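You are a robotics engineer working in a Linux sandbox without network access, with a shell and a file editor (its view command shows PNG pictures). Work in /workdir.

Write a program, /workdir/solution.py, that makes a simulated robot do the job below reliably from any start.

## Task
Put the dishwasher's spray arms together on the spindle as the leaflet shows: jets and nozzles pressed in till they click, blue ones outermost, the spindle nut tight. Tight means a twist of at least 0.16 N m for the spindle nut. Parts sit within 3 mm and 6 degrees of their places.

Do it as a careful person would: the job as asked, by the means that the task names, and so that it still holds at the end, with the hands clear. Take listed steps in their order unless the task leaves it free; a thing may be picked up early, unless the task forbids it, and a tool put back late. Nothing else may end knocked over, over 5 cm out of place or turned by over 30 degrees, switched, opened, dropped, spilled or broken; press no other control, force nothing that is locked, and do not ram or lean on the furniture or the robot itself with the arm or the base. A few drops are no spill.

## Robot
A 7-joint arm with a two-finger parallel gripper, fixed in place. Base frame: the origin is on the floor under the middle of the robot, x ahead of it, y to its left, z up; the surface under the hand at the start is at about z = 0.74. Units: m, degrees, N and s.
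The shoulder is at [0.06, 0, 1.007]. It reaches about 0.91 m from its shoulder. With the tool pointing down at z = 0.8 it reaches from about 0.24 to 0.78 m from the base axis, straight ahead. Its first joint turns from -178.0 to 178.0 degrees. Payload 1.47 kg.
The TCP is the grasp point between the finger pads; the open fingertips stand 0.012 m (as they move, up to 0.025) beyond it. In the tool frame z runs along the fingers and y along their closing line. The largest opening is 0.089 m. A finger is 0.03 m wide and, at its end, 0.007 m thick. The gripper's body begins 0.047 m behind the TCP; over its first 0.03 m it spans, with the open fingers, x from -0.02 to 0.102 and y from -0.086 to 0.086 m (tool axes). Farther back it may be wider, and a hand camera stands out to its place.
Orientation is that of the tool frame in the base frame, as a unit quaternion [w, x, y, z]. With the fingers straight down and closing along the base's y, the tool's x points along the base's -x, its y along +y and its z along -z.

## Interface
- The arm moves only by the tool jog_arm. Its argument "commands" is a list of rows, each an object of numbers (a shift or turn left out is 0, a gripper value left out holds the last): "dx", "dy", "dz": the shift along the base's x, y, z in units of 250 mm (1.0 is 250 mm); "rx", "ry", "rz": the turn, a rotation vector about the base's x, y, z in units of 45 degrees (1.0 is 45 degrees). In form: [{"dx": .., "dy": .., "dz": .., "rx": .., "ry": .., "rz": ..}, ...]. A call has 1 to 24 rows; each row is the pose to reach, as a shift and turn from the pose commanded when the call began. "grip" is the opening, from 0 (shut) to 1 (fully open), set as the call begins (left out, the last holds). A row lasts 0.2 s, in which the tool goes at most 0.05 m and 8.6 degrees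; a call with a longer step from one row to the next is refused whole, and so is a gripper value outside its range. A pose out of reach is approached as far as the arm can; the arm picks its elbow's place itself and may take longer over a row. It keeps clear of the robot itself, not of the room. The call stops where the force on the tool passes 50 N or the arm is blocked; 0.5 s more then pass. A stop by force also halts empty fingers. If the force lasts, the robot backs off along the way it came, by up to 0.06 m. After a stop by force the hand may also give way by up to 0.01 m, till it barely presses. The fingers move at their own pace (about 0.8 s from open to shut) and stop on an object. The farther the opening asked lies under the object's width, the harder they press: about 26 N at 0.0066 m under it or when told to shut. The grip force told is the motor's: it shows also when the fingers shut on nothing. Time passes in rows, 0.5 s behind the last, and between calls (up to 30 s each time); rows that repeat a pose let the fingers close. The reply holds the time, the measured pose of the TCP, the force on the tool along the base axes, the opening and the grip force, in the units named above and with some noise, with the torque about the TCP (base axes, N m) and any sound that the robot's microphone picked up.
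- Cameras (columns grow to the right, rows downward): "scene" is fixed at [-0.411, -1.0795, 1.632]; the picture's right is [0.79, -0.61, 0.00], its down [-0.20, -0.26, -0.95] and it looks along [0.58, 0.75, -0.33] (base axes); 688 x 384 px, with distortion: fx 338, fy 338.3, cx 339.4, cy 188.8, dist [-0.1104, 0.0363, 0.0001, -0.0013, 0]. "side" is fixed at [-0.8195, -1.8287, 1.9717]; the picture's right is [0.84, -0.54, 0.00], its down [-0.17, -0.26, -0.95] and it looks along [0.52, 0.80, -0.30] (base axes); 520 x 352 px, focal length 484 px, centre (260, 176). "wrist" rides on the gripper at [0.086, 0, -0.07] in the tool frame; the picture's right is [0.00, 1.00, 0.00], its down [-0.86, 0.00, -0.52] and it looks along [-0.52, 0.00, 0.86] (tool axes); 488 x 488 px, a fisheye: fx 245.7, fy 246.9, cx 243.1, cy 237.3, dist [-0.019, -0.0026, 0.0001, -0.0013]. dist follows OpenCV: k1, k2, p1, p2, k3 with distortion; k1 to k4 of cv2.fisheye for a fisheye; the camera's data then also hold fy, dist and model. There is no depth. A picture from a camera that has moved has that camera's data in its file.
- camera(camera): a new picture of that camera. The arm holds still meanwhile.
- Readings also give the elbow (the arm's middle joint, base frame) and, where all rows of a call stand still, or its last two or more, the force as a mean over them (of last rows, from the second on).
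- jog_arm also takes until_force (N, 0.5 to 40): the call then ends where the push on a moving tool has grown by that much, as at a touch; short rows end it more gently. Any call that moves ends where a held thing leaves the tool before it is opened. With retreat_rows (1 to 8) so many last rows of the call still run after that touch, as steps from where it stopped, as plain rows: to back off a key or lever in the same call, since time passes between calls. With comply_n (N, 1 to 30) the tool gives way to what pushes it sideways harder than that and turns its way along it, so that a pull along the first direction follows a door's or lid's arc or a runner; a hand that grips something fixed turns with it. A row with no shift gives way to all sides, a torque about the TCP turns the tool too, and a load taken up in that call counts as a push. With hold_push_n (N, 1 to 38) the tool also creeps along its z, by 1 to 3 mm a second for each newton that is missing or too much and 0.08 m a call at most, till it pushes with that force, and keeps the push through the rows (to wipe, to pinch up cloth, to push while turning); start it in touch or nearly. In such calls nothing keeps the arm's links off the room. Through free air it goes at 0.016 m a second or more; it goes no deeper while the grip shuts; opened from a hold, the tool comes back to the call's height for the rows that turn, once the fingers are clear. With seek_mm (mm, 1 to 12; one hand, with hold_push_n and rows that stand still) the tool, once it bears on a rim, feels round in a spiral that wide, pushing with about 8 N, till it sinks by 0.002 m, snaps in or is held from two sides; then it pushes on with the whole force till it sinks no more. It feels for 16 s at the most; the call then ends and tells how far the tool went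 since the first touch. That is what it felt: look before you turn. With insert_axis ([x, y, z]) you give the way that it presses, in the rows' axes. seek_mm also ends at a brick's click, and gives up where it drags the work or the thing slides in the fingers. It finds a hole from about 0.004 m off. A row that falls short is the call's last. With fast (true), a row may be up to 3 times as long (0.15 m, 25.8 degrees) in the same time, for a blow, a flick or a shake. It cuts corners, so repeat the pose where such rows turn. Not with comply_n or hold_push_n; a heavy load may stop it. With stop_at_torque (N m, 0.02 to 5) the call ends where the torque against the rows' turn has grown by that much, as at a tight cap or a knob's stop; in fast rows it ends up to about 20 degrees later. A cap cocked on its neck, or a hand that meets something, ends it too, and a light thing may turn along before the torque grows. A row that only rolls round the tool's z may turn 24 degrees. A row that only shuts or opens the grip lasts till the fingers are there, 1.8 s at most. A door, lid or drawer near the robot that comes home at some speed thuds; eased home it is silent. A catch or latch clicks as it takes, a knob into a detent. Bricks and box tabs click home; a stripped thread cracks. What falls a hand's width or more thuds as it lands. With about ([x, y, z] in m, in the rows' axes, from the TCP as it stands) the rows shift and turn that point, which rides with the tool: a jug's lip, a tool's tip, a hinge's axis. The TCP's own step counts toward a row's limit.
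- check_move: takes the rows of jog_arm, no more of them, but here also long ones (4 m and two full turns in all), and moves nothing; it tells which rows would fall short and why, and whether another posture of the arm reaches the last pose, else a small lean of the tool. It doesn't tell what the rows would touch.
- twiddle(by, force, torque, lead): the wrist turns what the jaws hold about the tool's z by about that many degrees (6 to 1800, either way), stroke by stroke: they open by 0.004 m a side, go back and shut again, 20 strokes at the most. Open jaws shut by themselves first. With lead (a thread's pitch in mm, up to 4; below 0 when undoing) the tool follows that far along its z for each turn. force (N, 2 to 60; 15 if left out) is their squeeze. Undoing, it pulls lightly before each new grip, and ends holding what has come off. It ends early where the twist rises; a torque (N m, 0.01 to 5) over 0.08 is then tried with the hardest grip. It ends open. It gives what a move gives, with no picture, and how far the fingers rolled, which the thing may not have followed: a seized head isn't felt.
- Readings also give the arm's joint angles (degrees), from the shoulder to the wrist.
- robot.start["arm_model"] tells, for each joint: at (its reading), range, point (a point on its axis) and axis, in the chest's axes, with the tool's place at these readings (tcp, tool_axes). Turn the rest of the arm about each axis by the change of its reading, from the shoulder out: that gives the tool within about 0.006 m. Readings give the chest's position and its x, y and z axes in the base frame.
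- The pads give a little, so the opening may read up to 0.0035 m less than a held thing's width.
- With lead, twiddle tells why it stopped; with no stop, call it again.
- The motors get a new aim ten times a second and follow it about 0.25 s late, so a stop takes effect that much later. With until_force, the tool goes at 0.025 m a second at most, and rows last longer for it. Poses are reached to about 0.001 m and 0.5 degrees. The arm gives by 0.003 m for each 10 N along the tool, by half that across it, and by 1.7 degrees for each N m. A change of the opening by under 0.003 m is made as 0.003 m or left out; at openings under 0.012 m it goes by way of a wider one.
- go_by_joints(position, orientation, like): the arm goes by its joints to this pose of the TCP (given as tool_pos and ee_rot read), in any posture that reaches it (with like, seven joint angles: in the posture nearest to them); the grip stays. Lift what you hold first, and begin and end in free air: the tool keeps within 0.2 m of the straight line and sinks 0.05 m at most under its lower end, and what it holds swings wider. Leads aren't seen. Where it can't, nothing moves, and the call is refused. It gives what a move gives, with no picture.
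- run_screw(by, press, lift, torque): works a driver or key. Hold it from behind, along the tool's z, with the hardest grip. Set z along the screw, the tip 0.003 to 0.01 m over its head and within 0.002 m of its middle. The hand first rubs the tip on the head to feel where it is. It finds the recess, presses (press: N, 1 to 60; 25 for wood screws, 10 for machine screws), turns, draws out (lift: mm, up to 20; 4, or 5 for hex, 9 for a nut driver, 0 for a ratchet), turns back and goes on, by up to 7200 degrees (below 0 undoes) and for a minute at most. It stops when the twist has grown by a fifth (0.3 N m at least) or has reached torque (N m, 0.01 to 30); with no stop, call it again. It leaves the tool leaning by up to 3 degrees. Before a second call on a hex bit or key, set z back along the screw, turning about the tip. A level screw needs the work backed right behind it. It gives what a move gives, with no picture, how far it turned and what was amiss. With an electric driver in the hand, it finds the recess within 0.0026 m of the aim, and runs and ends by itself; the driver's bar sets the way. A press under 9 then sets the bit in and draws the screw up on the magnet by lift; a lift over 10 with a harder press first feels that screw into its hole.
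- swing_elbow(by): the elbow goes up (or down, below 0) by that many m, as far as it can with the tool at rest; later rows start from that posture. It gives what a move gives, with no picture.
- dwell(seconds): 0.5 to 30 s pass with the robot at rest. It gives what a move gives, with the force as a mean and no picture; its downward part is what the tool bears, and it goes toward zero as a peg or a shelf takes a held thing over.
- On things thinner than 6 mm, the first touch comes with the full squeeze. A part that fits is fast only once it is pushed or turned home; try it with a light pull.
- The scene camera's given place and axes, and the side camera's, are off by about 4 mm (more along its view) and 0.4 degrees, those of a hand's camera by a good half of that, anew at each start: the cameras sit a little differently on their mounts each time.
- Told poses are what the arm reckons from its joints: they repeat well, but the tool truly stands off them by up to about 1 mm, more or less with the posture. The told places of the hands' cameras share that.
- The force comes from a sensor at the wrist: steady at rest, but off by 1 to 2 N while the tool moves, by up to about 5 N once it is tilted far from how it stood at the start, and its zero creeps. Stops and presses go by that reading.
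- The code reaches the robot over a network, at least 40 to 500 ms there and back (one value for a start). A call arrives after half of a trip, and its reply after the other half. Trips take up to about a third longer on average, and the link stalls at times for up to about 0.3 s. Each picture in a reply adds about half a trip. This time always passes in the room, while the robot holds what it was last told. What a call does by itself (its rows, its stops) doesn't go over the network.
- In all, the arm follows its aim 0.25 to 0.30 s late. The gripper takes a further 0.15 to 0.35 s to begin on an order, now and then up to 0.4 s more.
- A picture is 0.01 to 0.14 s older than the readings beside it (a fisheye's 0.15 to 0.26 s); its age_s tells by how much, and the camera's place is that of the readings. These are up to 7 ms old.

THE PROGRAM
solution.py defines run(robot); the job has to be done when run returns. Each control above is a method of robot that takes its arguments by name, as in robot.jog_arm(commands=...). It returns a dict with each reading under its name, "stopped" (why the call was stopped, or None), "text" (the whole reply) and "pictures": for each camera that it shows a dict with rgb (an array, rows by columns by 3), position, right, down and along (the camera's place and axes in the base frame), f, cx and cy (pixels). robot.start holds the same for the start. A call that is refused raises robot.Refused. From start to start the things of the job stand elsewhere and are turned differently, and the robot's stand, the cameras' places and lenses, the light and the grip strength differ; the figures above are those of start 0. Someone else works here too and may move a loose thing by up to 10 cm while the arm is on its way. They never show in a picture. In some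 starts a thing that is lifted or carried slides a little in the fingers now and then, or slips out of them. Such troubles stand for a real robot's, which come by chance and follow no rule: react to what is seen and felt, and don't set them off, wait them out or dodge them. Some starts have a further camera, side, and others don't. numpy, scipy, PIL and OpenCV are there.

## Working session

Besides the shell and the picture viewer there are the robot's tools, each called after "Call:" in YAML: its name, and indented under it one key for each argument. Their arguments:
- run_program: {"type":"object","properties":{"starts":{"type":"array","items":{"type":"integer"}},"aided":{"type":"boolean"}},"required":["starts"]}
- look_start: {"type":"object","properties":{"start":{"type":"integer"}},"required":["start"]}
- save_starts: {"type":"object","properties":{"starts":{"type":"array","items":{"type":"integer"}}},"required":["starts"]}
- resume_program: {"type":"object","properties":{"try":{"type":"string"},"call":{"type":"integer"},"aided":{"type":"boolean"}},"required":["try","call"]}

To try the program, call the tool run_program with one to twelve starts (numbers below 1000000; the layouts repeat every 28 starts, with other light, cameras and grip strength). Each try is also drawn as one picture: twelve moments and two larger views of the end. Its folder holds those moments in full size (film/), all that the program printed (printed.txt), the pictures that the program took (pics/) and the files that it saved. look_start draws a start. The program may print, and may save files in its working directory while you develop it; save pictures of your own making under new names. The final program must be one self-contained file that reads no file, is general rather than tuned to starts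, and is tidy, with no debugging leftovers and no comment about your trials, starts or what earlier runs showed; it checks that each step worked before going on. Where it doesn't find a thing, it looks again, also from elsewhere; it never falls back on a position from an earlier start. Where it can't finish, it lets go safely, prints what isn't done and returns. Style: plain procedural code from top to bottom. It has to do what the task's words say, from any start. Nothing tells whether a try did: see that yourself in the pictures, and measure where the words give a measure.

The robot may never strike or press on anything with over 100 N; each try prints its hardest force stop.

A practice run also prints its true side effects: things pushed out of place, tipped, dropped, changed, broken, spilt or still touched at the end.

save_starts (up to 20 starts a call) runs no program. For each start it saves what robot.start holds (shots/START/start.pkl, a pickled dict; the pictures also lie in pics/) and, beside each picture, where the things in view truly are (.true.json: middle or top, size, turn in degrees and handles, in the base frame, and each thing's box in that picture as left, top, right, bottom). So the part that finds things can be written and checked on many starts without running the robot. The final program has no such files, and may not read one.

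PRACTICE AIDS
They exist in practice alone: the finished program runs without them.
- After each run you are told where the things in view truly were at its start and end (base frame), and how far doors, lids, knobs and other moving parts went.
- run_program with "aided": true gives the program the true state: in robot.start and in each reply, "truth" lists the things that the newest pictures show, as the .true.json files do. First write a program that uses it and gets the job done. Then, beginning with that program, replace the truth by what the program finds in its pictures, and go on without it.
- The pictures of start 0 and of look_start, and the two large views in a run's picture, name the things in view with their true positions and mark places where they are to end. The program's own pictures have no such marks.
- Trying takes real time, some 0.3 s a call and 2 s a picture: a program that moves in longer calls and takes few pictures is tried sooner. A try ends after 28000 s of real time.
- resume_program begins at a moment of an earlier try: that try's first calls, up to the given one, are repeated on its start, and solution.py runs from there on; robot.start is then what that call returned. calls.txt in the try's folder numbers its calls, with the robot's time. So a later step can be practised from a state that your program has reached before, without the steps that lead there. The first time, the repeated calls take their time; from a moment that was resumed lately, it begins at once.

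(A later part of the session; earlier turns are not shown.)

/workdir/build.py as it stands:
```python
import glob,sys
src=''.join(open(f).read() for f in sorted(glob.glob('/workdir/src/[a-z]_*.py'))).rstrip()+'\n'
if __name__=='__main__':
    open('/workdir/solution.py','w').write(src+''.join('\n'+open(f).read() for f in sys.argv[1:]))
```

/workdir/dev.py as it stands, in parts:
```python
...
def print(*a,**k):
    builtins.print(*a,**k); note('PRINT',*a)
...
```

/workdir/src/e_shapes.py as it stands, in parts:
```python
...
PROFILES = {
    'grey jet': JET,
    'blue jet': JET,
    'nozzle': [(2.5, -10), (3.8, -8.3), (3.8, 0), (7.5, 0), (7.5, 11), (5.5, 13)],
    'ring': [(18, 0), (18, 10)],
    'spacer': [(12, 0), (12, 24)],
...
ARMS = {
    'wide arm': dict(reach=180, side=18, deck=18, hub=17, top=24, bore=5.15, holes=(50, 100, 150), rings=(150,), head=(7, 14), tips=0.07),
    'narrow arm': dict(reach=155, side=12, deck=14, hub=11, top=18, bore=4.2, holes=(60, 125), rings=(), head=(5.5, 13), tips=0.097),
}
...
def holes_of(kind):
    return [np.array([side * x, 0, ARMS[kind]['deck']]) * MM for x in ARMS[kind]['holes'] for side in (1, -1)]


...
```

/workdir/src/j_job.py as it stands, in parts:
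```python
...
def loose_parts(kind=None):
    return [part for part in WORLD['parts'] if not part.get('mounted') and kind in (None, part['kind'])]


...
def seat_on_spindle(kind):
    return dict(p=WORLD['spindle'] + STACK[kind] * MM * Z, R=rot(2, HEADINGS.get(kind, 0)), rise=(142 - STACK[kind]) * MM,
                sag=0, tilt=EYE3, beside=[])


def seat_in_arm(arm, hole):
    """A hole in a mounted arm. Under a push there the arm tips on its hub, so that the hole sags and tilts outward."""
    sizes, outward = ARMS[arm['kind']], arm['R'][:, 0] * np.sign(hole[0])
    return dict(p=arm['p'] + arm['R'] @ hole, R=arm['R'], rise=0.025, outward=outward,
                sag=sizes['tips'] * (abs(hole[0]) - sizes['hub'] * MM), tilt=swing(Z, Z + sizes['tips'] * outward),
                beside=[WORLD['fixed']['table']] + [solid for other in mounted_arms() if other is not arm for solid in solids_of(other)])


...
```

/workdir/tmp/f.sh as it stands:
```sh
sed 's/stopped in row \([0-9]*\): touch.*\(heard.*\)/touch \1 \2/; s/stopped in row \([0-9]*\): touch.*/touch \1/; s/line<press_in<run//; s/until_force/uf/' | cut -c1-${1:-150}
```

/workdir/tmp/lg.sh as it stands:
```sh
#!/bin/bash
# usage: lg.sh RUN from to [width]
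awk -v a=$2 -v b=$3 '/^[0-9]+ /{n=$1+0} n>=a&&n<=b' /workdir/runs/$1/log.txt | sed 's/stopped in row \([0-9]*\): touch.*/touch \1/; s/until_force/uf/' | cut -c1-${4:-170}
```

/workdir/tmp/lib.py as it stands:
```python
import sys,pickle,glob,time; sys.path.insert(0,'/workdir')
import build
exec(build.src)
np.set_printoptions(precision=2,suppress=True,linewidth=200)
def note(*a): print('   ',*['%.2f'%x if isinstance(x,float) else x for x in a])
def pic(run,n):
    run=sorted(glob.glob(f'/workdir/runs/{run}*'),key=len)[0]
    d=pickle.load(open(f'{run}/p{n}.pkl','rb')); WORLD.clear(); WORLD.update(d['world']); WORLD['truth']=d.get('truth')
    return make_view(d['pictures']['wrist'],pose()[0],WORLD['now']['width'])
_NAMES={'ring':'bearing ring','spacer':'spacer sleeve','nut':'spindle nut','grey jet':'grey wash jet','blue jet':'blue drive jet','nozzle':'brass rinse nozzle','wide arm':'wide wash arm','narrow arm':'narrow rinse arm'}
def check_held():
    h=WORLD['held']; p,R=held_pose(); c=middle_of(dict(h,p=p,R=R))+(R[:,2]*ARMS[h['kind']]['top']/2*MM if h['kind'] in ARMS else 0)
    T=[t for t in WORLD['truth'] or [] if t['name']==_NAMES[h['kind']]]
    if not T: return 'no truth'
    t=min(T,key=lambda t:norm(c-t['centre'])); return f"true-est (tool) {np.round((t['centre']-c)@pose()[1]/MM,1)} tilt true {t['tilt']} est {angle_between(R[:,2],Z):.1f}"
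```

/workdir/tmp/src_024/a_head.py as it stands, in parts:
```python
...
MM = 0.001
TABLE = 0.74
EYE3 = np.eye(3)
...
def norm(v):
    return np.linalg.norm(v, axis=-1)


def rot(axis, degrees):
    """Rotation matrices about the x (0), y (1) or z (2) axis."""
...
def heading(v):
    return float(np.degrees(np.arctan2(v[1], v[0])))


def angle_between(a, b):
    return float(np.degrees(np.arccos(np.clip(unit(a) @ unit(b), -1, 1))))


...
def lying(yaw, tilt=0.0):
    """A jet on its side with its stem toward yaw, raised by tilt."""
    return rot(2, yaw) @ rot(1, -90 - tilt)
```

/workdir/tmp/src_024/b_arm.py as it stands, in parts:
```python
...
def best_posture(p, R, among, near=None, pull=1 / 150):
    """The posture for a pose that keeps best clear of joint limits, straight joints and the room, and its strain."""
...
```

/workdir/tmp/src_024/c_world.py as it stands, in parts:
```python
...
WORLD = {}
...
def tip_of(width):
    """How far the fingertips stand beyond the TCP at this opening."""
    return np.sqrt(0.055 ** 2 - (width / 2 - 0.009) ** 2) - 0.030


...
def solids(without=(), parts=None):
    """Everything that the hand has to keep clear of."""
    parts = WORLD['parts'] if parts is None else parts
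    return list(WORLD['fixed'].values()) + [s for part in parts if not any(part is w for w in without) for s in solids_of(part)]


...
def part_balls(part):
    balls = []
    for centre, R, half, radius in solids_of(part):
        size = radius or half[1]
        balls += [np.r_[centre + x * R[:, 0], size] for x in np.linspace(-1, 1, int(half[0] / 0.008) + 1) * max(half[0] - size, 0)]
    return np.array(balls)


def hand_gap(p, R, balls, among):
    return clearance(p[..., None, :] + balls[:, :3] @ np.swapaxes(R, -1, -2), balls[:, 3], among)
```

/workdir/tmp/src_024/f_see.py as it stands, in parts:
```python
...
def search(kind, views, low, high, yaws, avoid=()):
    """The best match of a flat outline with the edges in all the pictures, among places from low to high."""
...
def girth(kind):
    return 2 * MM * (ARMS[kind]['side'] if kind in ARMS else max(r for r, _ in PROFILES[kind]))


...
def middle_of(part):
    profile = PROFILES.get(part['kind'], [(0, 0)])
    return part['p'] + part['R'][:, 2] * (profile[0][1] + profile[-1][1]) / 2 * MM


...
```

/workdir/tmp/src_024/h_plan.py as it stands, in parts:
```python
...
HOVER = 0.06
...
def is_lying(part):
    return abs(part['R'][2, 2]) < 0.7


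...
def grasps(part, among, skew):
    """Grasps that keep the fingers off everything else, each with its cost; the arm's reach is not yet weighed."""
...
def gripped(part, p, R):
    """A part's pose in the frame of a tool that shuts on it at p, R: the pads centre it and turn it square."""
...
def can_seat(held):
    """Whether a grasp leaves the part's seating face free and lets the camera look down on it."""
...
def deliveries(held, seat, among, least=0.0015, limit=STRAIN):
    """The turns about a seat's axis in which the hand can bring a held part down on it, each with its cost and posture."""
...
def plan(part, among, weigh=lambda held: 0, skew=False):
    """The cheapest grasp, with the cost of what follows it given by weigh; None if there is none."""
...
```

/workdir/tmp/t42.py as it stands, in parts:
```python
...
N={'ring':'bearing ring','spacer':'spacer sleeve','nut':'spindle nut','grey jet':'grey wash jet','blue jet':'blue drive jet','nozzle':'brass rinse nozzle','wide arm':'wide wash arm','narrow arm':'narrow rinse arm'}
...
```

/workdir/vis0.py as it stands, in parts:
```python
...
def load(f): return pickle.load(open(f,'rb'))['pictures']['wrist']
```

```bash
cd /workdir && python3 - <<'E'
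import glob,re,collections
import numpy as np
H=collections.defaultdict(list); PH=collections.Counter(); N=collections.Counter(); held=collections.defaultdict(list)
for f in glob.glob('runs/023_*/log.txt'):
    step=None
    for l in open(f):
        m=re.search(r"STEP \('([a-z ]+)', (?:'[a-z ]+', array\(\[ ?(-?[\d.]+))?",l)
        if m: step=(m[1],abs(float(m[2] or 0))); N[step]+=1
        m=re.match(r'\s+high (.*)',l)
        if m: H[step].append(float(m[1]))
        if 'PIC' in l and 'push_home' in l: PH[step]+=0.5
for k in sorted(H): print(k,N[k],'push_home',PH[k],np.round(sorted(H[k]),1))
E
grep -h "push_down" runs/025_start13/log.txt | head -8 | cut -c1-330; grep -h -B1 "push_down" runs/025_start13/log.txt | head -8 | cut -c1-200
```

```text
('blue jet', 0.15) 22 push_home 0 [2.1 2.2 2.4 2.4 2.6 2.6 2.7 2.7 2.8 2.9 2.9 3.  3.  3.2 3.3 3.7 3.8 4.
 4.2 4.2]
('grey jet', 0.05) 28 push_home 0 [1.  1.3 1.4 1.5 1.5 1.6 1.6 1.6 1.7 1.7 1.8 1.8 1.9 1.9 1.9 2.  2.1 2.3
 2.4 2.5 2.8 3.  3.3]
('grey jet', 0.1) 26 push_home 0 [ 1.3  1.8  2.1  2.3  2.4  2.4  2.6  2.6  2.6  2.7  2.7  3.1  3.2  3.2
  3.3  3.4  3.5  4.   4.1  4.2  4.3 13.2 13.2 13.4 13.5]
('nozzle', 0.06) 19 push_home 0 [ 4.1  4.3  4.6  4.7  4.7  4.7  4.8  4.9  5.1  5.2  5.3  5.3  5.4  5.5
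  5.7  5.7  5.7  5.8  9.8  9.9 10.1 10.4 10.5 10.6 10.8 11.3]
('nozzle', 0.12) 42 push_home 3.0 [-5.  -3.4  0.1  0.5  1.1  1.6  2.   2.4  2.5  2.6  2.7  2.8  3.   3.1
  3.1  3.2  3.5  5.5  5.5  5.6  5.8  6.2  6.4  6.9  7.2  7.5  7.6  7.6
  7.6  7.7  7.8  7.9  8.   8.   8.1  8.2  8.2  8.2  8.2  8.3  8.3  8.3
  8.4  8.5  8.5  8.6  8.6  8.6  8.6  8.6  8.6  8.7  8.7  8.7  8.7  8.8
  8.9  8.9  8.9  8.9  9.   9.   9.   9.   9.   9.   9.1  9.1  9.1  9.2
  9.3  9.3  9.5  9.6  9.6  9.6  9.6  9.6  9.9 10.1 10.6 10.7 10.7 10.9
 10.9 11.1 11.2 11.4 12.  13. ]
186 304s push_down<trials<_run {'hold_push_n': 5, 'insert_axis': [0, 0, -1]} [716.2  10.8 860.1] e F[-2.9, 1.6, 3.9] w14.9  
187 308s push_down<trials<_run {'hold_push_n': 5, 'insert_axis': [0, 0, -1]} [720.2  15.5 857.6] e F[-3.0, 0.8, 2.5] w14.9  
197 333s push_down<trials<_run {'hold_push_n': 5, 'insert_axis': [0, 0, -1]} [721.7  19.3 858.8] e F[-2.5, 1.6, 3.8] w14.9  
198 336s push_down<trials<_run {'hold_push_n': 5, 'insert_axis': [0, 0, -1]} [720.3  19.4 858.1] e F[-0.3, 4.6, 4.0] w14.9  
242 407s push_down<trials<_run {'hold_push_n': 5, 'insert_axis': [0, 0, -1]} [707.5  17.8 863.9] e F[-2.1, 1.0, 4.3] w14.9  
243 410s push_down<trials<_run {'hold_push_n': 5, 'insert_axis': [0, 0, -1]} [710.6  21.7 863. ] e F[-3.1, -1.0, 4.9] w14.9  
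252 423s push_down<trials<_run {'hold_push_n': 5, 'insert_axis': [0, 0, -1]} [710.1  14.4 864.3] e F[-1.3, 1.0, 4.4] w14.9  
253 426s push_down<trials<_run {'hold_push_n': 5, 'insert_axis': [0, 0, -1]} [712.6  17.5 863.7] e F[-3.0, -0.3, 4.6] w14.9  
    tip [-5.87  0.34  0.97]
186 304s push_down<trials<_run {'hold_push_n': 5, 'insert_axis': [0, 0, -1]} [716.2  10.8 860.1] e F[-2.9, 1.6, 3.9] w14.9  
187 308s push_down<trials<_run {'hold_push_n': 5, 'insert_axis': [0, 0, -1]} [720.2  15.5 857.6] e F[-3.0, 0.8, 2.5] w14.9  
--
    tip [ 3.54  0.87 -0.27]
197 333s push_down<trials<_run {'hold_push_n': 5, 'insert_axis': [0, 0, -1]} [721.7  19.3 858.8] e F[-2.5, 1.6, 3.8] w14.9  
198 336s push_down<trials<_run {'hold_push_n': 5, 'insert_axis': [0, 0, -1]} [720.3  19.4 858.1] e F[-0.3, 4.6, 4.0] w14.9  
--
```

```bash
cd /workdir && ls shots | tr '\n' ' '; ls shots/3 shots/3/pics; cat tmp/t30.py | head -40; python3 - <<'E'
import glob,re,collections
import numpy as np
held=collections.defaultdict(list)
for f in glob.glob('runs/02[345]_*/log.txt'):
    prev=''
    for l in open(f):
        m=re.match(r'\s+held ([a-z ]+) \[([^\]]*)\]',l)
        if m and 'carry' in prev: held[m[1]].append(max(map(float,m[2].split())))
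        prev=l
for k,v in held.items(): print(k,len(v),np.round(np.percentile(v,[0,2,5,10,25,50,90]),2))
E
```

```text
0 1 10 11 12 13 14 15 16 17 18 19 2 20 21 22 23 24 25 26 27 3 4 5 6 7 8 9 shots/3:
pics
start.pkl

shots/3/pics:
000_scene.json
000_scene.png
000_scene.true.json
000_side.json
000_side.png
000_side.true.json
000_wrist.json
000_wrist.png
000_wrist.true.json
exec(open('/workdir/tmp/lib.py').read())
def overview():
    return '\n    '.join(f"{p['kind']} {np.round((middle_of(p))/MM)} Rz {p['R'][2,2]:.2f} m {p.get('merit',0):.2f} {p.get('mounted','')}" for p in WORLD['parts'])
for run,n,h in (('023_start1',197,-0.1),('023_start3',[int(f.split('/p')[-1][:-4]) for f in sorted(glob.glob('runs/023_start3/p20*.pkl'))][-1],-0.05)):
    v=pic(run,n); print(run,n); print(overview())
    arm=mounted_part('wide arm'); print(heading(arm['R'][:,0]),arm['filled'])
    seat=seat_in_arm(arm,np.array([h,0,0.018]))
    part=sorted(loose_parts('grey jet'), key=lambda part: abs(norm(part['p'][:2]) - 0.52))[0]
    among=solids([part])
    g=plan(part,among); held=gripped(part,g['p'],g['R']); print(can_seat(held), held['p'], held['R'][:,2])
    for grasp in grasps(part,among,False)[:400]:
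        held=gripped(part,grasp['p'],grasp['R'])
        if can_seat(held): break
    print(held['p'], held['R'][:,2])
    balls=hand_balls(girth(held['kind']) + 0.008); balls[:, 3] -= 0.003 * (balls[:, 3] < 0.004)
    outward = heading(seat['R'].T @ seat['p']) - heading(held['R'].T @ (X + Z))
    for spin in outward+np.arange(-90,91,15):
        R = seat['R'] @ rot(2, spin)
        p, turn = hand_for(held, seat['p'], R)
        gap = hand_gap(p + np.linspace(0, seat['rise'], 8)[:, None] * Z, turn, balls, among).min()
        pressed = hand_gap(*hand_for(held, seat['p'] - seat['sag'] * Z, seat['tilt'] @ R), balls, seat['beside'])
        print(round(spin-outward), turn[:,2], '%.1f %.1f'%(gap/MM,pressed/MM), strain_at(p,turn,among,seat['rise'],limit=30)[1])
        if abs(spin-outward-15)<16:
            pts=(p + np.linspace(0, seat['rise'], 8)[:, None] * Z)[:,None,:]+balls[:,:3]@turn.T
            res=[]
            for s in among:
                for i in range(len(balls)):
                    res.append((clearance(pts[:,i:i+1],balls[i,3],[s]).min(),balls[i]/MM,s[0]/MM,s[2]/MM))
            for r in sorted(res,key=lambda r:r[0])[:3]: print('      ',round(r[0]/MM,1),*r[1:])
ring 36 [0.5  0.58 0.62 0.62 0.68 0.7  0.78]
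wide arm 35 [0.73 0.77 0.79 0.8  0.84 0.86 0.89]
spacer 31 [0.42 0.43 0.43 0.44 0.49 0.51 0.62]
narrow arm 31 [0.51 0.52 0.57 0.62 0.69 0.72 0.79]
nozzle 103 [0.62 0.64 0.66 0.7  0.73 0.76 0.82]
grey jet 44 [0.57 0.61 0.63 0.65 0.7  0.74 0.81]
blue jet 20 [0.54 0.57 0.61 0.65 0.71 0.76 0.8 ]
nut 8 [0.46 0.47 0.48 0.5  0.52 0.6  0.69]
```

```bash
cd /workdir && python3 - <<'E'
import json
d=json.load(open('shots/3/pics/000_wrist.true.json'))
print(type(d), (d.keys() if isinstance(d,dict) else len(d)))
T=d if isinstance(d,list) else d['things']
for t in T: print({k:v for k,v in t.items() if k in('name','centre','yaw','tilt','size')})
E
cat tmp/t16.py | head -50
```

```text
<class 'dict'> dict_keys(['time_s', 'things'])
{'name': 'bearing ring', 'centre': [0.64, -0.033, 0.745], 'size': [0.036, 0.036, 0.01], 'yaw': -98.0, 'tilt': 0}
{'name': 'wide wash arm', 'centre': [0.448, 0.355, 0.752], 'size': [0.36, 0.038, 0.024], 'yaw': 94.0, 'tilt': 0}
{'name': 'spacer sleeve', 'centre': [0.7, -0.072, 0.752], 'size': [0.024, 0.024, 0.024], 'yaw': 84.0, 'tilt': 0}
{'name': 'narrow rinse arm', 'centre': [0.771, 0.063, 0.749], 'size': [0.31, 0.026, 0.018], 'yaw': 91.0, 'tilt': 0}
{'name': 'blue drive jet', 'centre': [0.479, 0.003, 0.749], 'size': [0.018, 0.018, 0.024], 'yaw': 7.0, 'tilt': 90}
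{'name': 'grey wash jet', 'centre': [0.678, 0.277, 0.749], 'size': [0.018, 0.018, 0.024], 'yaw': 161.0, 'tilt': 90}
{'name': 'grey wash jet', 'centre': [0.512, 0.117, 0.749], 'size': [0.018, 0.018, 0.024], 'yaw': -33.0, 'tilt': 90}
{'name': 'grey wash jet', 'centre': [0.691, -0.032, 0.749], 'size': [0.018, 0.018, 0.024], 'yaw': -14.0, 'tilt': 90}
{'name': 'grey wash jet', 'centre': [0.585, 0.299, 0.749], 'size': [0.018, 0.018, 0.024], 'yaw': 39.0, 'tilt': 90}
{'name': 'spindle nut', 'centre': [0.519, -0.125, 0.749], 'size': [0.032, 0.032, 0.018], 'yaw': 28.0, 'tilt': 0}
exec(open('/workdir/tmp/lib.py').read())
for n in sys.argv[2:]:
    v=pic(sys.argv[1],n); print(n,pose()[0]/MM,pose()[1][:,2],[(t['name'][:6],t['centre'],t['yaw'],t['tilt']) for t in WORLD['truth'] if t['centre'][2]>0.78 and 'leaf' not in t['name']])
```

```bash
cd /workdir && cat > tmp/worlds.py <<'E'
import glob,re,pickle
W={}
for k in range(28):
    runs=sorted(glob.glob(f'/workdir/runs/0[2-9][0-9]_start{k}'))
    runs=[r for r in runs if int(r.split('/')[-1][:3])>=23]
    for r in runs[::-1]:
        n=next((l.split()[0] for l in open(r+'/log.txt') if 'PIC look<take' in l),None)
        if n:
            W[k]=pickle.load(open(f'{r}/p{n}.pkl','rb'))['world']; break
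pickle.dump(W,open('/workdir/tmp/worlds.pkl','wb'))
for k,w in W.items(): print(k,w['spindle'].round(3),len(w['parts']),w['fixed']['leaflet'][0].round(3))
E
python3 tmp/worlds.py
cat > tmp/t50.py <<'E'
exec(open('/workdir/tmp/lib.py').read())
def note(*a): pass
W=pickle.load(open('tmp/worlds.pkl','rb'))
def setup(k,upto):
    WORLD.clear(); WORLD.update(W[k]); WORLD['parts']=[]; WORLD['failed']=[]
    for kind in ('ring','wide arm','spacer','narrow arm'):
        s=seat_on_spindle(kind); WORLD['parts'].append(dict(kind=kind,p=s['p'],R=s['R'],mounted=True,filled=[]))
        if kind=='wide arm' and upto!='wide arm': WORLD['parts'][-1]['filled']=holes_of(kind)
        if kind==upto: return WORLD['parts'][-1]
def helds(kind):
    part=dict(kind=kind,p=np.array([0.5,0.0,TABLE+girth(kind)/2]),R=lying(0))
    out={}
    for g in grasps(part,[WORLD['fixed']['table']],False):
        h=gripped(part,g['p'],g['R'])
        if can_seat(h) and abs(g['R'][2,1])<0.01: out.setdefault(tuple(np.round(np.r_[h['p']*300,h['R'][:,2]*20])),(g['cost'],h))
    return list(out.values())
if __name__=='__main__':
  seen=set()
  for k in W:
    key=tuple(np.round(W[k]['spindle'][:2]*100))
    if key in seen: continue
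    seen.add(key); row_=[]
    for armk in ARMS:
        arm=setup(k,armk)
        for hole in holes_of(armk):
            kind='nozzle' if armk=='narrow arm' else 'grey jet'
            seat=seat_in_arm(arm,hole); among=solids()
            c=[cost+min((w[0] for w in deliveries(h,seat,among)),default=np.inf) for cost,h in helds(kind)]
            top=PROFILES[kind][-1][1]*MM
            f=[min((w[0] for w in deliveries(h,seat,among,-0.0005,13)),default=99) for h in (dict(kind=kind,p=(tip_of(0)+top)*Z,R=rot(0,180)),dict(kind=kind,p=np.array([-0.0155-top,0,tip_of(0)-0.008]),R=rot(1,90)))]
            row_.append('%4.1f/%d(%2.0f,%2.0f)'%(min(c),np.isfinite(c).sum(),*f)); arm['filled'].append(hole)
    print(k,key,*row_,flush=True)
E
time python3 tmp/t50.py
```

```text
0 [ 0.651 -0.205  0.74 ] 15 [ 0.921 -0.315  0.847]
1 [ 0.651 -0.105  0.74 ] 15 [ 0.915 -0.145  0.847]
2 [ 0.65  -0.206  0.74 ] 15 [ 0.932 -0.208  0.847]
3 [0.652 0.095 0.74 ] 15 [0.936 0.113 0.847]
4 [0.65  0.095 0.74 ] 15 [0.932 0.093 0.847]
5 [ 0.65  -0.106  0.74 ] 15 [ 0.932 -0.098  0.847]
6 [0.651 0.193 0.74 ] 15 [0.923 0.231 0.847]
7 [ 0.701 -0.155  0.74 ] 15 [ 0.972 -0.203  0.847]
8 [0.65  0.096 0.74 ] 15 [0.898 0.08  0.847]
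9 [ 0.65  -0.105  0.74 ] 15 [ 0.934 -0.107  0.847]
10 [ 0.652 -0.004  0.74 ] 15 [ 0.934 -0.002  0.847]
11 [ 0.651 -0.005  0.74 ] 15 [ 0.912 -0.007  0.847]
12 [ 0.65  -0.104  0.74 ] 15 [ 0.886 -0.09   0.847]
13 [ 0.65  -0.106  0.74 ] 15 [ 0.93  -0.078  0.847]
14 [ 0.7   -0.106  0.74 ] 16 [ 0.984 -0.108  0.847]
15 [ 0.651 -0.156  0.74 ] 15 [ 0.935 -0.158  0.847]
16 [ 0.651 -0.107  0.74 ] 15 [ 0.933 -0.105  0.847]
17 [ 0.65  -0.105  0.74 ] 15 [ 0.932 -0.103  0.847]
18 [ 0.651 -0.105  0.74 ] 15 [ 0.914 -0.109  0.847]
19 [ 0.65  -0.005  0.74 ] 15 [ 0.932 -0.009  0.847]
20 [ 0.651 -0.004  0.74 ] 15 [0.931 0.    0.847]
21 [ 0.652 -0.155  0.74 ] 15 [ 0.917 -0.059  0.847]
22 [ 0.649 -0.105  0.74 ] 15 [ 0.913 -0.113  0.847]
23 [ 0.65  -0.053  0.74 ] 15 [ 0.934 -0.055  0.847]
24 [ 0.65  -0.156  0.74 ] 15 [ 0.932 -0.134  0.847]
25 [ 0.651 -0.055  0.74 ] 15 [ 0.933 -0.055  0.847]
26 [ 0.651 -0.205  0.74 ] 15 [ 0.933 -0.207  0.847]
0 (np.float64(65.0), np.float64(-20.0))  2.3/3( 0, 1)  1.3/3( 0, 0)  2.3/3( 0, 0)  1.2/3( 0, 0)  0.7/3( 0, 0)  0.8/3( 0, 0)  2.6/2( 0, 0)  2.6/2( 0, 1)  0.6/2( 0, 0)  0.8/2( 0, 0)
1 (np.float64(65.0), np.float64(-11.0))  2.2/3( 0, 1)  2.3/3( 0, 1)  2.1/3( 0, 0)  1.6/3( 0, 0)  0.7/3( 0, 0)  0.8/3( 0, 0)  2.5/2( 0, 1)  1.9/2( 0, 1)  0.7/2( 0, 0)  0.8/2( 0, 0)
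2 (np.float64(65.0), np.float64(-21.0))  2.3/3( 0, 1)  1.3/3( 0, 0)  2.3/3( 0, 0)  1.2/3( 0, 0)  0.7/3( 0, 0)  0.8/3( 0, 0)  2.6/2( 0, 0)  2.6/2( 0, 1)  0.6/2( 0, 0)  0.8/2( 0, 0)
3 (np.float64(65.0), np.float64(10.0))  2.3/3( 0, 1)  2.2/3( 0, 1)  1.7/3( 0, 0)  2.2/3( 0, 0)  0.8/3( 0, 0)  0.7/3( 0, 0)  1.3/2( 0, 0)  1.5/2( 0, 0)  0.8/2( 0, 0)  0.9/2( 0, 0)
6 (np.float64(65.0), np.float64(19.0))  1.3/3( 0, 1)  2.3/3( 0, 1)  1.2/3( 0, 0)  2.3/3( 0, 0)  0.9/3( 0, 0)  0.7/3( 0, 0)  0.9/2( 0, 0)  1.4/2( 0, 1)  1.0/2(99, 0)  0.8/2( 0, 0)
7 (np.float64(70.0), np.float64(-15.0))  2.2/3( 0, 1)  1.5/3( 0, 0)  2.3/3( 0, 0)  1.1/3( 0, 0)  0.8/3( 0, 0)  0.8/3( 2, 0)  2.2/2( 0, 0)  2.5/2( 0, 1)  0.7/2( 5, 0)  1.0/2( 0, 0)
9 (np.float64(65.0), np.float64(-10.0))  2.2/3( 0, 1)  2.3/3( 0, 1)  2.1/3( 0, 0)  1.6/3( 0, 0)  0.7/3( 0, 0)  0.8/3( 0, 0)  2.5/2( 0, 1)  1.9/2( 0, 1)  0.7/2( 0, 0)  0.8/2( 0, 0)
10 (np.float64(65.0), np.float64(-0.0))  2.2/3( 0, 1)  2.2/3( 0, 1)  2.3/3( 0, 0)  2.3/3( 0, 0)  0.7/3( 0, 0)  0.7/3( 0, 0)  1.4/2( 0, 0)  1.8/2( 0, 1)  0.8/2( 0, 0)  0.9/2( 0, 0)
11 (np.float64(65.0), np.float64(-1.0))  2.2/3( 0, 1)  2.2/3( 0, 1)  2.3/3( 0, 0)  2.3/3( 0, 0)  0.7/3( 0, 0)  0.7/3( 0, 0)  1.5/2( 0, 0)  1.8/2( 0, 1)  0.9/2( 0, 0)  0.9/2( 0, 0)
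14 (np.float64(70.0), np.float64(-11.0))  2.3/3( 0, 1)  2.1/3( 0, 0)  2.2/3( 0, 0)  1.5/3( 0, 0)  0.8/3( 0, 0)  0.8/3( 0, 0)  2.2/2( 0, 0)  1.5/2( 0, 1)  0.7/2( 3, 0)  0.7/2( 0, 0)
15 (np.float64(65.0), np.float64(-16.0))  2.3/3( 0, 1)  1.6/3( 0, 1)  2.2/3( 0, 0)  1.3/3( 0, 0)  0.7/3( 0, 0)  0.9/3( 0, 0)  2.5/2( 0, 0)  2.6/2( 0, 1)  0.7/2( 0, 0)  0.7/2( 0, 0)
21 (np.float64(65.0), np.float64(-15.0))  2.3/3( 0, 1)  1.6/3( 0, 1)  2.2/3( 0, 0)  1.3/3( 0, 0)  0.7/3( 0, 0)  0.9/3( 0, 0)  2.5/2( 0, 0)  2.6/2( 0, 1)  0.7/2( 0, 0)  0.7/2( 0, 0)
23 (np.float64(65.0), np.float64(-5.0))  2.1/3( 0, 1)  2.3/3( 0, 1)  2.2/3( 0, 0)  2.3/3( 0, 0)  0.7/3( 0, 0)  0.9/3( 0, 0)  2.3/2( 0, 1)  1.8/2( 0, 1)  0.7/2( 0, 0)  0.9/2( 0, 0)
real	0m36.584s
user	0m36.499s
sys	0m0.136s
```

```bash
cd /workdir && python3 - <<'E'
import glob,re
for f in sorted(glob.glob('runs/02*_*/log.txt')):
    t0=None;n=0;last=[]
    for l in open(f):
        m=re.match(r'(\d+) (\d+)s (\S+)',l)
        if not m: 
            if 'TAKE' in l: kind=l.split()[1:3]
            continue
        if m[3].startswith('grip<take') and float(re.search(r' w([\d.]+)',l)[1])<37: t0=int(m[2]); n0=int(m[1])
        if 'left the tool' in l: print(f.split('/')[1],kind,'dt',int(m[2])-t0,'calls',int(m[1])-n0,l[:110].strip(), 'thud' in l)
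E
echo; grep -h "^    held" runs/02[345]*/log.txt | python3 -c "
import sys,re
import numpy as np
for l in sys.stdin:
    b=re.findall(r'\[([^\]]*)\]',l); d=np.array(b[1].split(),float); t=np.array(b[2].split(),float)
    if np.linalg.norm(d)>2.5 and 'nozzle' not in l: print(l.split('[')[0],max(map(float,b[0].split())),d,t)
" | head -30
```

```text
023_start4 ['nozzle', '[499.05'] dt 3 calls 2 429 756s line<travel<carry  [512.3 204.2 860.2] e[-0.5  0.1  0.2] F[0.4, -0.1, 0.3] w0.0 stopped in row 3: the False
023_start8 ['blue', 'jet'] dt 4 calls 2 293 586s by_joints<travel<lay_down  [499.4 179.9 801. ] e[-0.6 -0.6  0.3] F[0.7, 0.2, -0.3] w0.0 the held thin False
024_start4 ['spacer', '[709.19'] dt 4 calls 3 104 188s by_joints<travel<carry  [689.8  96.2 951.4] e[ 35.3   1.6 -48.6] F[1.0, 0.3, 5.6] w0.0 the held thing True
024_start5 ['wide', 'arm'] dt 3 calls 2 112 194s line<travel<carry  [ 500.3 -152.7  985.8] e[  0.3   0.  -14.2] F[0.6, -0.2, -0.4] w0.0 stopped in row False
024_start5 ['spacer', '['] dt 4 calls 2 163 292s by_joints<travel<carry  [ 631.7 -128.4  923.7] e[-19.  -22.8 -16.3] F[-0.1, 1.6, 1.1] w0.0 the held t True
024_start6 ['wide', 'arm'] dt 2 calls 2 103 200s line<travel<carry  [423.7 129.2 860.2] e[-0.   0.5  0.2] F[0.9, 0.6, 0.7] w0.0 stopped in row 3: the False
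026_start0 ['wide', 'arm'] dt 10 calls 4 53 96s by_joints<travel<carry  [ 562.  -239.3  958.7] e[-89.1 -45.1 -41.3] F[0.8, -0.2, 1.4] w0.0 the held thi True

    held narrow arm  0.7 [-0.13 -0.03  3.67] [-0.03  0.    0.03]
    held blue jet  0.54 [ 1.1  -0.2   3.97] [-0.03  3.35 -0.22]
    held wide arm  0.73 [-1.59 -0.01  2.86] [-0.09 -0.65  0.08]
```

```bash
cd /workdir && grep -o "heard: [a-z ,]*" runs/02*/log.txt -h | sort | uniq -c; grep "pop" runs/02*/log.txt | cut -c1-330 | head; grep -h "proud" runs/023*/log.txt | awk '{k=$2; if(k=="grey"){s=$4}else{s=$3}; print k, int(s*10)/10}' | sort | uniq -c; grep -h -A3 "twiddle\|screw_on<run<run {'by" runs/023_start[025]/log.txt | cut -c1-420 | head -40
```

```text
      2 heard: pop
    116 heard: snap
     10 heard: thud
runs/023_start8/log.txt:332 661s line<recover<run  [529.6  21.6 842.7] e[ 0.5  1.2 -0.1] F[-0.4, 0.3, 2.0] w17.9  ['heard: pop', 'stops so far: 1, the hardest at 52 N']
runs/025_start25/log.txt:246 512s line<trials<_run  [720.8  57.1 888.4] e[0.4 0.2 3.4] F[-0.2, 0.4, 1.4] w14.8  ['heard: pop']
      3 grey 0.5
      7 grey 0.6
     10 grey 0.7
     50 grey 0.8
     32 grey 0.9
      1 nozzle 0.1
     14 nozzle 0.8
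     17 nozzle 0.9
      1 nozzle 1
690 1240s screw_on<run<run {'by': 1260, 'lead': 1.25, 'torque': 0.28} [ 650.3 -205.2  881.6] e F[0.4, 0.2, -0.5] w46.0  ['fingers rolled: 1120.0', 'strokes: 7']
691 PIC look<nut_height<screw_on cpu 98
    nut height 0.56 [  0.04  -0.83 114.47]
    T spindle nut [0.65, -0.205, 0.864] 62.00 0 [0.855, 0.873]
692 1304s screw_on<run<run {'by': 1260, 'lead': 1.25, 'torque': 0.28} [ 650.5 -205.8  879.5] e F[0.5, 0.3, -0.7] w46.0  ['fingers rolled: 900.0', 'strokes: 6']
693 PIC look<nut_height<screw_on cpu 99
    nut height 0.62 [ -0.26  -0.8  111.26]
    T spindle nut [0.65, -0.205, 0.861] -119.00 0 [0.852, 0.87]
694 1331s screw_on<run<run {'by': 1260, 'lead': 1.25, 'torque': 0.28} [ 649.9 -206.3  878.9] e F[0.6, 0.5, -0.6] w47.1 the twist at the wrist rose to the torque asked for ['fingers rolled: 132.0', 'strokes: 3']
695 PIC look<nut_height<screw_on cpu 99
    nut height 0.57 [ -0.48  -0.05 110.07]
    T spindle nut [0.65, -0.205, 0.861] 103.00 0 [0.852, 0.87]
--
612 1108s screw_on<run<run {'by': 1260, 'lead': 1.25, 'torque': 0.28} [ 648.9 -205.5  880.3] e F[0.1, -0.3, 0.2] w47.7  ['fingers rolled: 1170.0', 'strokes: 7']
613 PIC look<nut_height<screw_on cpu 90
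    nut height 0.61 [ -0.45  -0.2  114.58]
    T spindle nut [0.65, -0.205, 0.864] 72.00 0 [0.855, 0.873]
614 1173s screw_on<run<run {'by': 1260, 'lead': 1.25, 'torque': 0.28} [ 650.4 -205.   877.5] e F[0.0, -0.3, 0.2] w47.7  ['fingers rolled: 900.0', 'strokes: 6']
615 PIC look<nut_height<screw_on cpu 91
    nut height 0.62 [  0.16  -0.06 111.15]
    T spindle nut [0.65, -0.205, 0.861] -107.00 0 [0.852, 0.87]
616 1198s screw_on<run<run {'by': 1260, 'lead': 1.25, 'torque': 0.28} [ 650.1 -204.8  877.2] e F[0.2, -0.5, -0.1] w48.0 the twist at the wrist rose to the torque asked for ['fingers rolled: 83.0', 'strokes: 3']
617 PIC look<nut_height<screw_on cpu 91
    nut height 0.67 [ -0.03  -0.15 110.88]
    T spindle nut [0.65, -0.205, 0.861] 163.00 0 [0.852, 0.87]
--
529 911s screw_on<run<run {'by': 1260, 'lead': 1.25, 'torque': 0.28} [ 650.2 -106.   882. ] e F[0.2, 0.1, 0.2] w45.8  ['fingers rolled: 1170.0', 'strokes: 7']
530 PIC look<nut_height<screw_on cpu 84
    nut height 0.68 [ -0.07   0.08 114.27]
    T spindle nut [0.65, -0.105, 0.864] 95.00 0 [0.855, 0.873]
531 978s screw_on<run<run {'by': 1260, 'lead': 1.25, 'torque': 0.28} [ 650.  -106.1  878.6] e F[-0.2, -0.4, 0.0] w46.9  ['fingers rolled: 900.0', 'strokes: 6']
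532 PIC look<nut_height<screw_on cpu 84
    nut height 0.58 [ -0.13   0.06 111.63]
    T spindle nut [0.65, -0.105, 0.861] -86.00 0 [0.852, 0.87]
533 1003s screw_on<run<run {'by': 1260, 'lead': 1.25, 'torque': 0.28} [ 649.6 -105.6  878.2] e F[0.4, -0.3, 0.0] w45.8 the twist at the wrist rose to the torque asked for ['fingers rolled: 83.0', 'strokes: 3']
534 PIC look<nut_height<screw_on cpu 84
    nut height 0.52 [ -0.22  -0.37 111.67]
    T spindle nut [0.65, -0.105, 0.861] -174.00 0 [0.852, 0.87]
```

```bash
cd /workdir && tmp/lg.sh 024_start10 95 125 200 | grep -v true-est | tmp/f.sh 190; echo; grep -n -B12 -A3 "cannot get at" runs/025_start23/log.txt | head -50 | tmp/f.sh 150
```

```text
95 202s grip<take<fetch  [531.7 -18.2 769.2] e[ 0.4 -0.6 -0.2] F[-0.3, -0.4, -0.1] w36.0  
96 204s line<take<fetch  [531.  -18.5 799.8] e[-0.3 -0.9  0.4] F[-0.9, -0.4, -2.4] w36.0  
97 206s line<travel<carry  [531.4 -19.1 860.4] e[ 0.4 -0.6  0.4] F[-0.7, -0.4, -2.4] w36.0  
98 208s by_joints<travel<carry  [652.1 -12.6 999.7] e[ 0.4 -0.9 -0.3] F[-0.4, -0.4, -2.2] w36.0   q[ -10.   30.   -7.   77.   40.   88. -114.]
99 210s line<travel<carry  [651.3 -12.5 910. ] e[-0.4 -0.8 -0.4] F[-0.7, -0.2, -2.3] w36.0  
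100 PIC look<carry<thread_on cpu 28
    held wide arm [0.88 0.53 0.68 0.25 0.25 0.26 0.28] [-0.08 -0.05 -0.2 ] [-0.    0.15 -0.12] at [-11.53  -0.05  26.88] [ 61.42  -0.13 -78.91]
101 212s line<thread_on<run  [651.5 -12.2 901.8] e[-0.3 -0.7 -0.5] F[-0.7, -0.3, -2.3] w36.0  
102 214s line<thread_on<run {'uf': 7} [652.4 -11.7 881. ] e[ 0.6 -0.2 70.7] F[-0.7, -0.4, -1.8] w36.0 touch 7
    seated [ 0.64 -0.14 67.72]
103 223s thread_on<run<_run {'hold_push_n': 6, 'seek_mm': 4, 'insert_axis': [0, 0, -1]} [649.7 -11.5 818.5] e F[-0.9, -0.6, -2.0] w36.0 stopped in row 2: it sank and bears again, or is held 
104 225s line<thread_on<run {'uf': 7} [649.9 -11.5 818.5] e[0.2 0.  8.2] F[-1.1, -0.5, -2.5] w36.0 touch 3
    seated [-1.94  0.14  5.25]
105 231s thread_on<run<_run {'hold_push_n': 6, 'seek_mm': 4, 'insert_axis': [0, 0, -1]} [649.2 -12.  818.4] e F[0.8, -0.5, -1.8] w36.0 stopped in row 2: it sank and bears again, or is held f
106 233s line<thread_on<run {'uf': 7} [649.5 -11.7 818.4] e[0.3 0.3 8.1] F[-0.4, -0.3, -2.1] w36.0 touch 3
    seated [-2.23 -0.06  5.15]
107 238s thread_on<run<_run {'hold_push_n': 6, 'seek_mm': 4, 'insert_axis': [0, 0, -1]} [649.2 -12.  818.4] e F[1.0, -0.9, -1.5] w36.0 stopped in row 2: it sank and bears again, or is held f
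    PRINT wide arm: the wide arm sticks on the spindle
108 240s recover<run<_run {'seconds': 1} [649.2 -11.9 818.6] e F[0.0, -1.0, -2.6] w36.0  
109 242s line<recover<run  [649.3 -11.8 848.7] e[0.1 0.1 0.1] F[-0.2, -0.6, -2.4] w36.0  
110 248s line<travel<lay_down  [649.1 -12.  940. ] e[-0.2 -0.2 -0. ] F[-0.5, -0.2, -2.4] w36.0  
111 250s by_joints<travel<lay_down  [540.2 -31.9 900.1] e[ 0.1 -0.4  0.1] F[-0.5, -0.4, -2.4] w36.0   q[ -16.   16.   -4.  113.   39.   72. -129.]
112 252s line<travel<lay_down  [539.8 -30.9 803.8] e[-0.3  0.6  0.1] F[-0.3, -0.4, -2.2] w36.0  
113 PIC look<lay_down<recover cpu 31
    held wide arm [0.3  0.16 0.28 0.16 0.09 0.19 0.11] [-0.26 -0.24 -0.21] [-0.35 -0.44 -0.46] at [-11.79  -0.28  26.67] [ 62.02  -1.11 -78.44]
114 256s line<lay_down<recover {'uf': 5} [539.9 -31.3 777.7] e[-0.2  0.2 11. ] F[-0.4, -0.4, -2.0] w36.0 touch 9
    PRINT wide arm: something has been put in the way
115 258s recover<run<_run {'seconds': 1} [540.  -31.3 777.8] e F[-0.5, -0.3, -2.0] w36.0  
116 260s line<recover<run  [540.3 -31.1 807.9] e[0.3 0.2 0.1] F[-0.5, -0.4, -2.3] w36.0  
117 264s by_joints<travel<lay_down  [540.2 -32.1 859.8] e[-0.4 -0.7 -0.2] F[-0.4, -0.3, -2.4] w36.0   q[ -16.   20.   -3.  114.   40.   68. -132.]
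118 266s line<travel<lay_down  [540.4 -30.9 804.3] e[-0.2  0.5  0.4] F[-0.4, -0.4, -2.3] w36.0  
119 PIC look<lay_down<recover cpu 34
    held wide arm [0.34 0.14 0.22 0.27 0.11 0.28 0.15] [ 0.22 -0.32  0.22] [-0.3   0.41 -0.14] at [-11.57  -0.6   26.89] [ 61.45  -1.67 -78.87]
120 270s line<lay_down<recover {'uf': 5} [541.5 -31.7 777.9] e[ 0.9 -0.3 11. ] F[-0.5, -0.3, -2.0] w36.0 touch 10
    PRINT wide arm: something has been put in the way
121 272s recover<run<_run {'seconds': 1} [540.6 -31.2 777.7] e F[-0.1, -0.8, -0.5] w36.0  
122 274s line<recover<run  [540.3 -30.6 807.3] e[-0.3  0.6 -0.4] F[-0.4, -0.3, -2.2] w36.0  
123 278s by_joints<travel<lay_down  [540.8 -31.2 860.4] e[-0.3  0.3  0.4] F[-0.4, -0.4, -2.2] w36.0   q[ -14.   20.   -6.  113.   40.   69. -132.]
124 279s line<travel<lay_down  [541.  -31.4 804.7] e[-0.1  0.1  0.6] F[-0.4, -0.3, -2.1] w36.0  
125 PIC look<lay_down<recover cpu 37
    held wide arm [0.3  0.18 0.18 0.1  0.12 0.27 0.1 ] [ 0.05 -0.16  0.07] [ 0.21 -0.41  0.3 ] at [-11.52  -0.76  26.96] [ 62.03  -1.06 -78.43]

59-34 PIC look<carry<thread_on cpu 15
60-    held ring [0.76 0.77 0.79 0.79 0.71 0.77 0.76 0.69 0.77 0.77 0.6  0.56] [-0.27  0.   -0.16] [0.04 0.1  0.03] at [-15.62   0.    26.89] [ 61.32 
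61-    true-est (tool) [-0.1  1.2 -2. ] tilt true 1 est 0.1
62-35 58s line<thread_on<run  [648.7 -56.1 905. ] e[0.8 0.8 0.2] F[-0.3, -2.3, 2.5] w35.5  
63-36 60s line<thread_on<run {'uf': 7} [648.2 -55.8 879.6] e[ 0.3  1.1 81.8] F[-0.6, -2.4, 2.6] w35.5 touch 7
64-    seated [ 0.25  0.96 73.76]
65-37 67s thread_on<run<_run {'hold_push_n': 6, 'seek_mm': 4, 'insert_axis': [0, 0, -1]} [648. -57. 805.] e F[-0.3, -2.0, 3.1] w35.5 stopped in row 2:
66-38 68s line<thread_on<run {'uf': 7} [648.  -57.2 805. ] e[ 0.  -0.2  7.2] F[-0.5, -2.4, 3.2] w35.5 touch 3
67-    seated [-0.1  -0.15 -0.81]
68-39 70s grip<let_go<thread_on  [648.1 -57.1 805. ] e[0.1 0.1 0. ] F[-0.2, -2.1, 2.7] w47.7  
69-40 71s line<thread_on<run  [647.9 -57.8 833.6] e[-0.2 -0.7 -1.4] F[-0.3, -2.2, 2.6] w47.7  
70-    STEP ('wide arm', None, None)
71:    PRINT wide arm: the hand cannot get at the nozzle
72-41 84s recover<run<_run {'seconds': 1} [648.  -57.8 833.7] e F[0.0, -2.1, 2.6] w47.7  
73-42 86s line<recover<run  [647.7 -57.7 864.5] e[-0.3  0.1  0.8] F[-0.2, -2.2, 2.5] w47.7  
74-43 87s grip<scan<recover  [647.7 -57.8 864.5] e[-0.3  0.   0.8] F[-0.1, -2.1, 2.5] w88.8  
--
97-    spacer [ -42. -195.   12.] Rz 1.00 m 1.69
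98-    blue jet [103. 180.   9.] Rz -0.02 m 1.68
99-    grey jet [-108.  361.    9.] Rz -0.00 m 1.68
100-    nozzle [-197.  266.    7.] Rz -0.03 m 1.66
101-    blue jet [-57. 400.   9.] Rz -0.01 m 1.65
102-    grey jet [-56. -59.   9.] Rz -0.01 m 1.64
103-    grey jet [-218.  218.    9.] Rz -0.02 m 1.60
104-    grey jet [ 39. 352.   9.] Rz -0.01 m 1.59
105-    nozzle [-56.  83.   7.] Rz -0.00 m 1.53
106-    nut [ -15. -318.    9.] Rz 1.00 m 1.48
107-    nozzle [215. 240.   8.] Rz -0.01 m 1.38
108-    STEP ('wide arm', None, None)
109:    PRINT wide arm: the hand cannot get at the nozzle
110-61 134s recover<run<_run {'seconds': 1} [ 420.2 -353.2  937.5] e F[0.1, 0.0, 0.5] w88.8  
111-62 135s grip<scan<recover  [ 420.2 -353.2  937.5] e[0. 0. 0.] F[0.1, 0.0, 0.5] w88.8  
112-63 137s by_joints<travel<scan  [ 550.9 -401.3 1100.3] e[-0.1 -0.5  0.8] F[0.2, 1.2, -0.2] w88.8   q[  8.  17. -52.  91.   8.  53. -44.]
--
138-    spacer [ -42. -195.   12.] Rz 1.00 m 1.71
139-    blue jet [-57. 400.   9.] Rz -0.01 m 1.71
140-    grey jet [-218.  218.    9.] Rz -0.01 m 1.69
141-    nozzle [-56.  83.   8.] Rz 0.00 m 1.69
142-    grey jet [-56. -59.   9.] Rz 0.00 m 1.68
143-    grey jet [-108.  361.    9.] Rz 0.00 m 1.68
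144-    blue jet [103. 180.   9.] Rz -0.02 m 1.65
145-    grey jet [ 39. 352.   9.] Rz 0.00 m 1.63
146-    nut [ -16. -317.    9.] Rz 1.00 m 1.60
147-    nozzle [ 59. 411.   8.] Rz 0.01 m 1.57
148-    nozzle [215. 240.   8.] Rz -0.01 m 1.21
149-    STEP ('wide arm', None, None)
150:    PRINT wide arm: the hand cannot get at the nozzle
151-84 184s recover<run<_run {'seconds': 1} [ 381.9 -412.9  890.5] e F[-0.1, -0.3, 0.8] w88.8  
152-85 186s line<recover<run  [ 382.4 -413.   920.7] e[ 0.5 -0.1  0.2] F[-0.1, -0.2, 0.9] w88.8  
153-86 187s grip<scan<recover  [ 382.4 -413.1  920.9] e[ 0.5 -0.2  0.4] F[-0.1, -0.3, 0.9] w88.8  
```

```bash
cd /workdir && cat > tmp/t51.py <<'E'
exec(open('/workdir/tmp/lib.py').read())
W=pickle.load(open('tmp/worlds.pkl','rb'))
def note(*a): pass
ks=[int(a) for a in sys.argv[1:]] or list(W)
for k in ks:
    WORLD.clear(); WORLD.update(W[k]); WORLD['failed']=[]
    out=[]
    for part in loose_parts():
        among=solids([part])
        g=plan(part,among)
        if g and g['total']<6: continue
        s=None if g or not is_lying(part) else plan(part,among,skew=True)
        only=[x for x in WORLD['fixed'].values()]
        a=plan(part,only); b=None if a or not is_lying(part) else plan(part,only,skew=True)
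        f=lambda g:'-' if not g else '%.1f'%g['total']
        print(k,part['kind'],(middle_of(part)/MM).round(),'axis %.0f'%heading(part['R'][:,2]),'Rz %.1f'%part['R'][2,2],'m %.2f'%part.get('merit',0),'plan',f(g),'skew',f(s),'| fixed only',f(a),f(b),flush=True)
E
time python3 tmp/t51.py
```

```text
1 grey jet [ 720. -115.  749.] axis 76 Rz -0.0 m 1.24 plan - skew - | fixed only 0.1 -
3 grey jet [586. 300. 749.] axis -141 Rz -0.0 m 1.16 plan - skew 0.6 | fixed only - 0.6
4 nozzle [685.  49. 747.] axis 62 Rz -0.0 m 1.50 plan 8.0 skew - | fixed only 3.7 -
8 grey jet [765. 477. 749.] axis -15 Rz 0.0 m 1.68 plan 8.8 skew - | fixed only 8.8 -
8 nozzle [809. 427. 748.] axis -118 Rz -0.0 m 1.66 plan 8.5 skew - | fixed only 8.5 -
13 grey jet [557. 105. 749.] axis -30 Rz -0.0 m 1.32 plan - skew 1.0 | fixed only - 1.0
14 grey jet [565. 154. 749.] axis -103 Rz -0.0 m 1.42 plan - skew 0.8 | fixed only - 0.8
15 narrow arm [ 765. -182.  741.] axis 0 Rz 1.0 m 0.00 plan 6.4 skew - | fixed only 6.4 -
16 blue jet [760. 100. 749.] axis 150 Rz -0.0 m 1.40 plan - skew 0.5 | fixed only - 0.5
17 nozzle [884. 162. 748.] axis -62 Rz 0.0 m 1.58 plan - skew 6.0 | fixed only - 6.0
17 grey jet [788. 124. 749.] axis -66 Rz -0.0 m 1.37 plan - skew 1.2 | fixed only - 1.2
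18 grey jet [509. 147. 749.] axis -52 Rz 0.0 m 1.32 plan - skew 1.5 | fixed only - 1.5
18 nozzle [711. -69. 751.] axis -90 Rz -1.0 m 1.20 plan - skew - | fixed only 0.0 -
19 blue jet [558. 202. 749.] axis 58 Rz -0.0 m 1.66 plan - skew 0.5 | fixed only - 0.5
19 grey jet [795. 260. 749.] axis -133 Rz -0.0 m 1.49 plan - skew 0.8 | fixed only - 0.8
20 nozzle [517. 251. 748.] axis -106 Rz -0.0 m 1.21 plan - skew 2.8 | fixed only - 2.8
21 grey jet [509. 143. 749.] axis -127 Rz 0.0 m 1.41 plan 11.7 skew - | fixed only 11.7 -
22 grey jet [788. 190. 749.] axis 138 Rz -0.0 m 1.29 plan - skew 0.9 | fixed only - 0.9
23 nozzle [865. 187. 748.] axis -51 Rz -0.0 m 1.40 plan - skew - | fixed only - -
25 nozzle [871. 286. 747.] axis 52 Rz -0.0 m 1.56 plan - skew 4.9 | fixed only - 4.9
real	6m13.840s
user	6m8.606s
sys	0m5.307s
```

```bash
cd /workdir && cat > tmp/t52.py <<'E'
exec(open('/workdir/tmp/lib.py').read())
W=pickle.load(open('tmp/worlds.pkl','rb'))
def note(*a): pass
k=int(sys.argv[1]); spot=np.array([float(a) for a in sys.argv[2:4]])
WORLD.clear(); WORLD.update(W[k]); WORLD['failed']=[]
part=min(loose_parts(),key=lambda p:norm(middle_of(p)[:2]-spot)); among=solids([part])
print(WORLD['fixed']['leaflet'])
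print('lift',hand_gap(np.arange(0.03, 0.15, 0.01)[:, None] * Z, EYE3, part_balls(part), among))
for skew in (False,True):
    G=grasps(part,among,skew); G0=grasps(part,[WORLD['fixed']['table']],skew); print(skew,len(G),len(G0))
    for name,GG in (('free',G),('all',G0)):
      res={}
      for g in GG:
        hi=best_posture(g['p']+HOVER*Z,g['R'],among)[1]; lo=best_posture(g['p'],g['R'],among)[1]
        key=(round(heading(g['R'][:,0]+g['R'][:,2]*[1,1,0])),round(angle_between(g['R'][:,2],-Z)))
        if max(hi,lo)<25: res[key]=min(res.get(key,(99,)),(round(max(hi,lo),1),round(g['cost'],1)))
      print(name,res)
E
python3 tmp/t52.py 23 0.865 0.187; python3 - <<'E'
import json
for n in ('scene','wrist'):
  for t in json.load(open(f'/workdir/shots/23/pics/000_{n}.true.json'))['things']:
    if 'leaf' in t['name']: print(t)
E
```

```text
(array([ 0.93, -0.06,  0.85]), array([[ 0.87,  0.  ,  0.5 ],
       [ 0.  ,  1.  ,  0.  ],
       [-0.5 ,  0.  ,  0.87]]), array([0.05, 0.22, 0.16]), 0.0)
lift [0.01 0.01 0.01 0.01 0.01 0.01 0.01 0.01 0.01 0.01 0.02 0.02]
False 0 396
free {}
all {(39, 38): (0.0, np.float64(2.2)), (39, 50): (0.2, np.float64(2.8))}
True 21 848
free {}
all {(15, 38): (0.5, np.float64(2.1)), (0, 38): (0.2, np.float64(2.1)), (30, 38): (0.1, np.float64(2.1)), (45, 38): (0.5, np.float64(2.1)), (-15, 38): (0.1, np.float64(2.2)), (15, 50): (1.2, np.float64(2.8)), (60, 50): (4.9, np.float64(2.8)), (0, 50): (0.4, np.float64(2.8)), (30, 50): (0.6, np.float64(2.8)), (45, 50): (0.0, np.float64(2.8)), (-15, 50): (0.2, np.float64(2.8)), (-30, 50): (0.5, np.float64(2.9))}
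```

Call:
look_start:
  start: 23

```text
time_s: 0.0
tool_pos: [0.3905, 0.0257, 1.0508]
ee_rot: [0.0, -0.001, 1.0, -0.001]
wrist_force: [0.0, 0.0, 0.0]
moment: [0.0, 0.0, 0.0]
width: 0.0888
grip_force: 0.1
joint angles: [73.1, -49.4, -45.7, 127.7, -33.0, 91.2, -141.5]
elbow: [0.038, -0.201, 1.2251]
chest position: [-0.0001, 0.0, 1.0071]
chest axes: [[1.0, -0.0002, 0.0], [0.0002, 1.0, 0.0], [0.0, 0.0, 1.0]]
pictures: runs/027_start23/pics/000_scene.png, runs/027_start23/pics/000_wrist.png, runs/027_start23/pics/000_side.png
```

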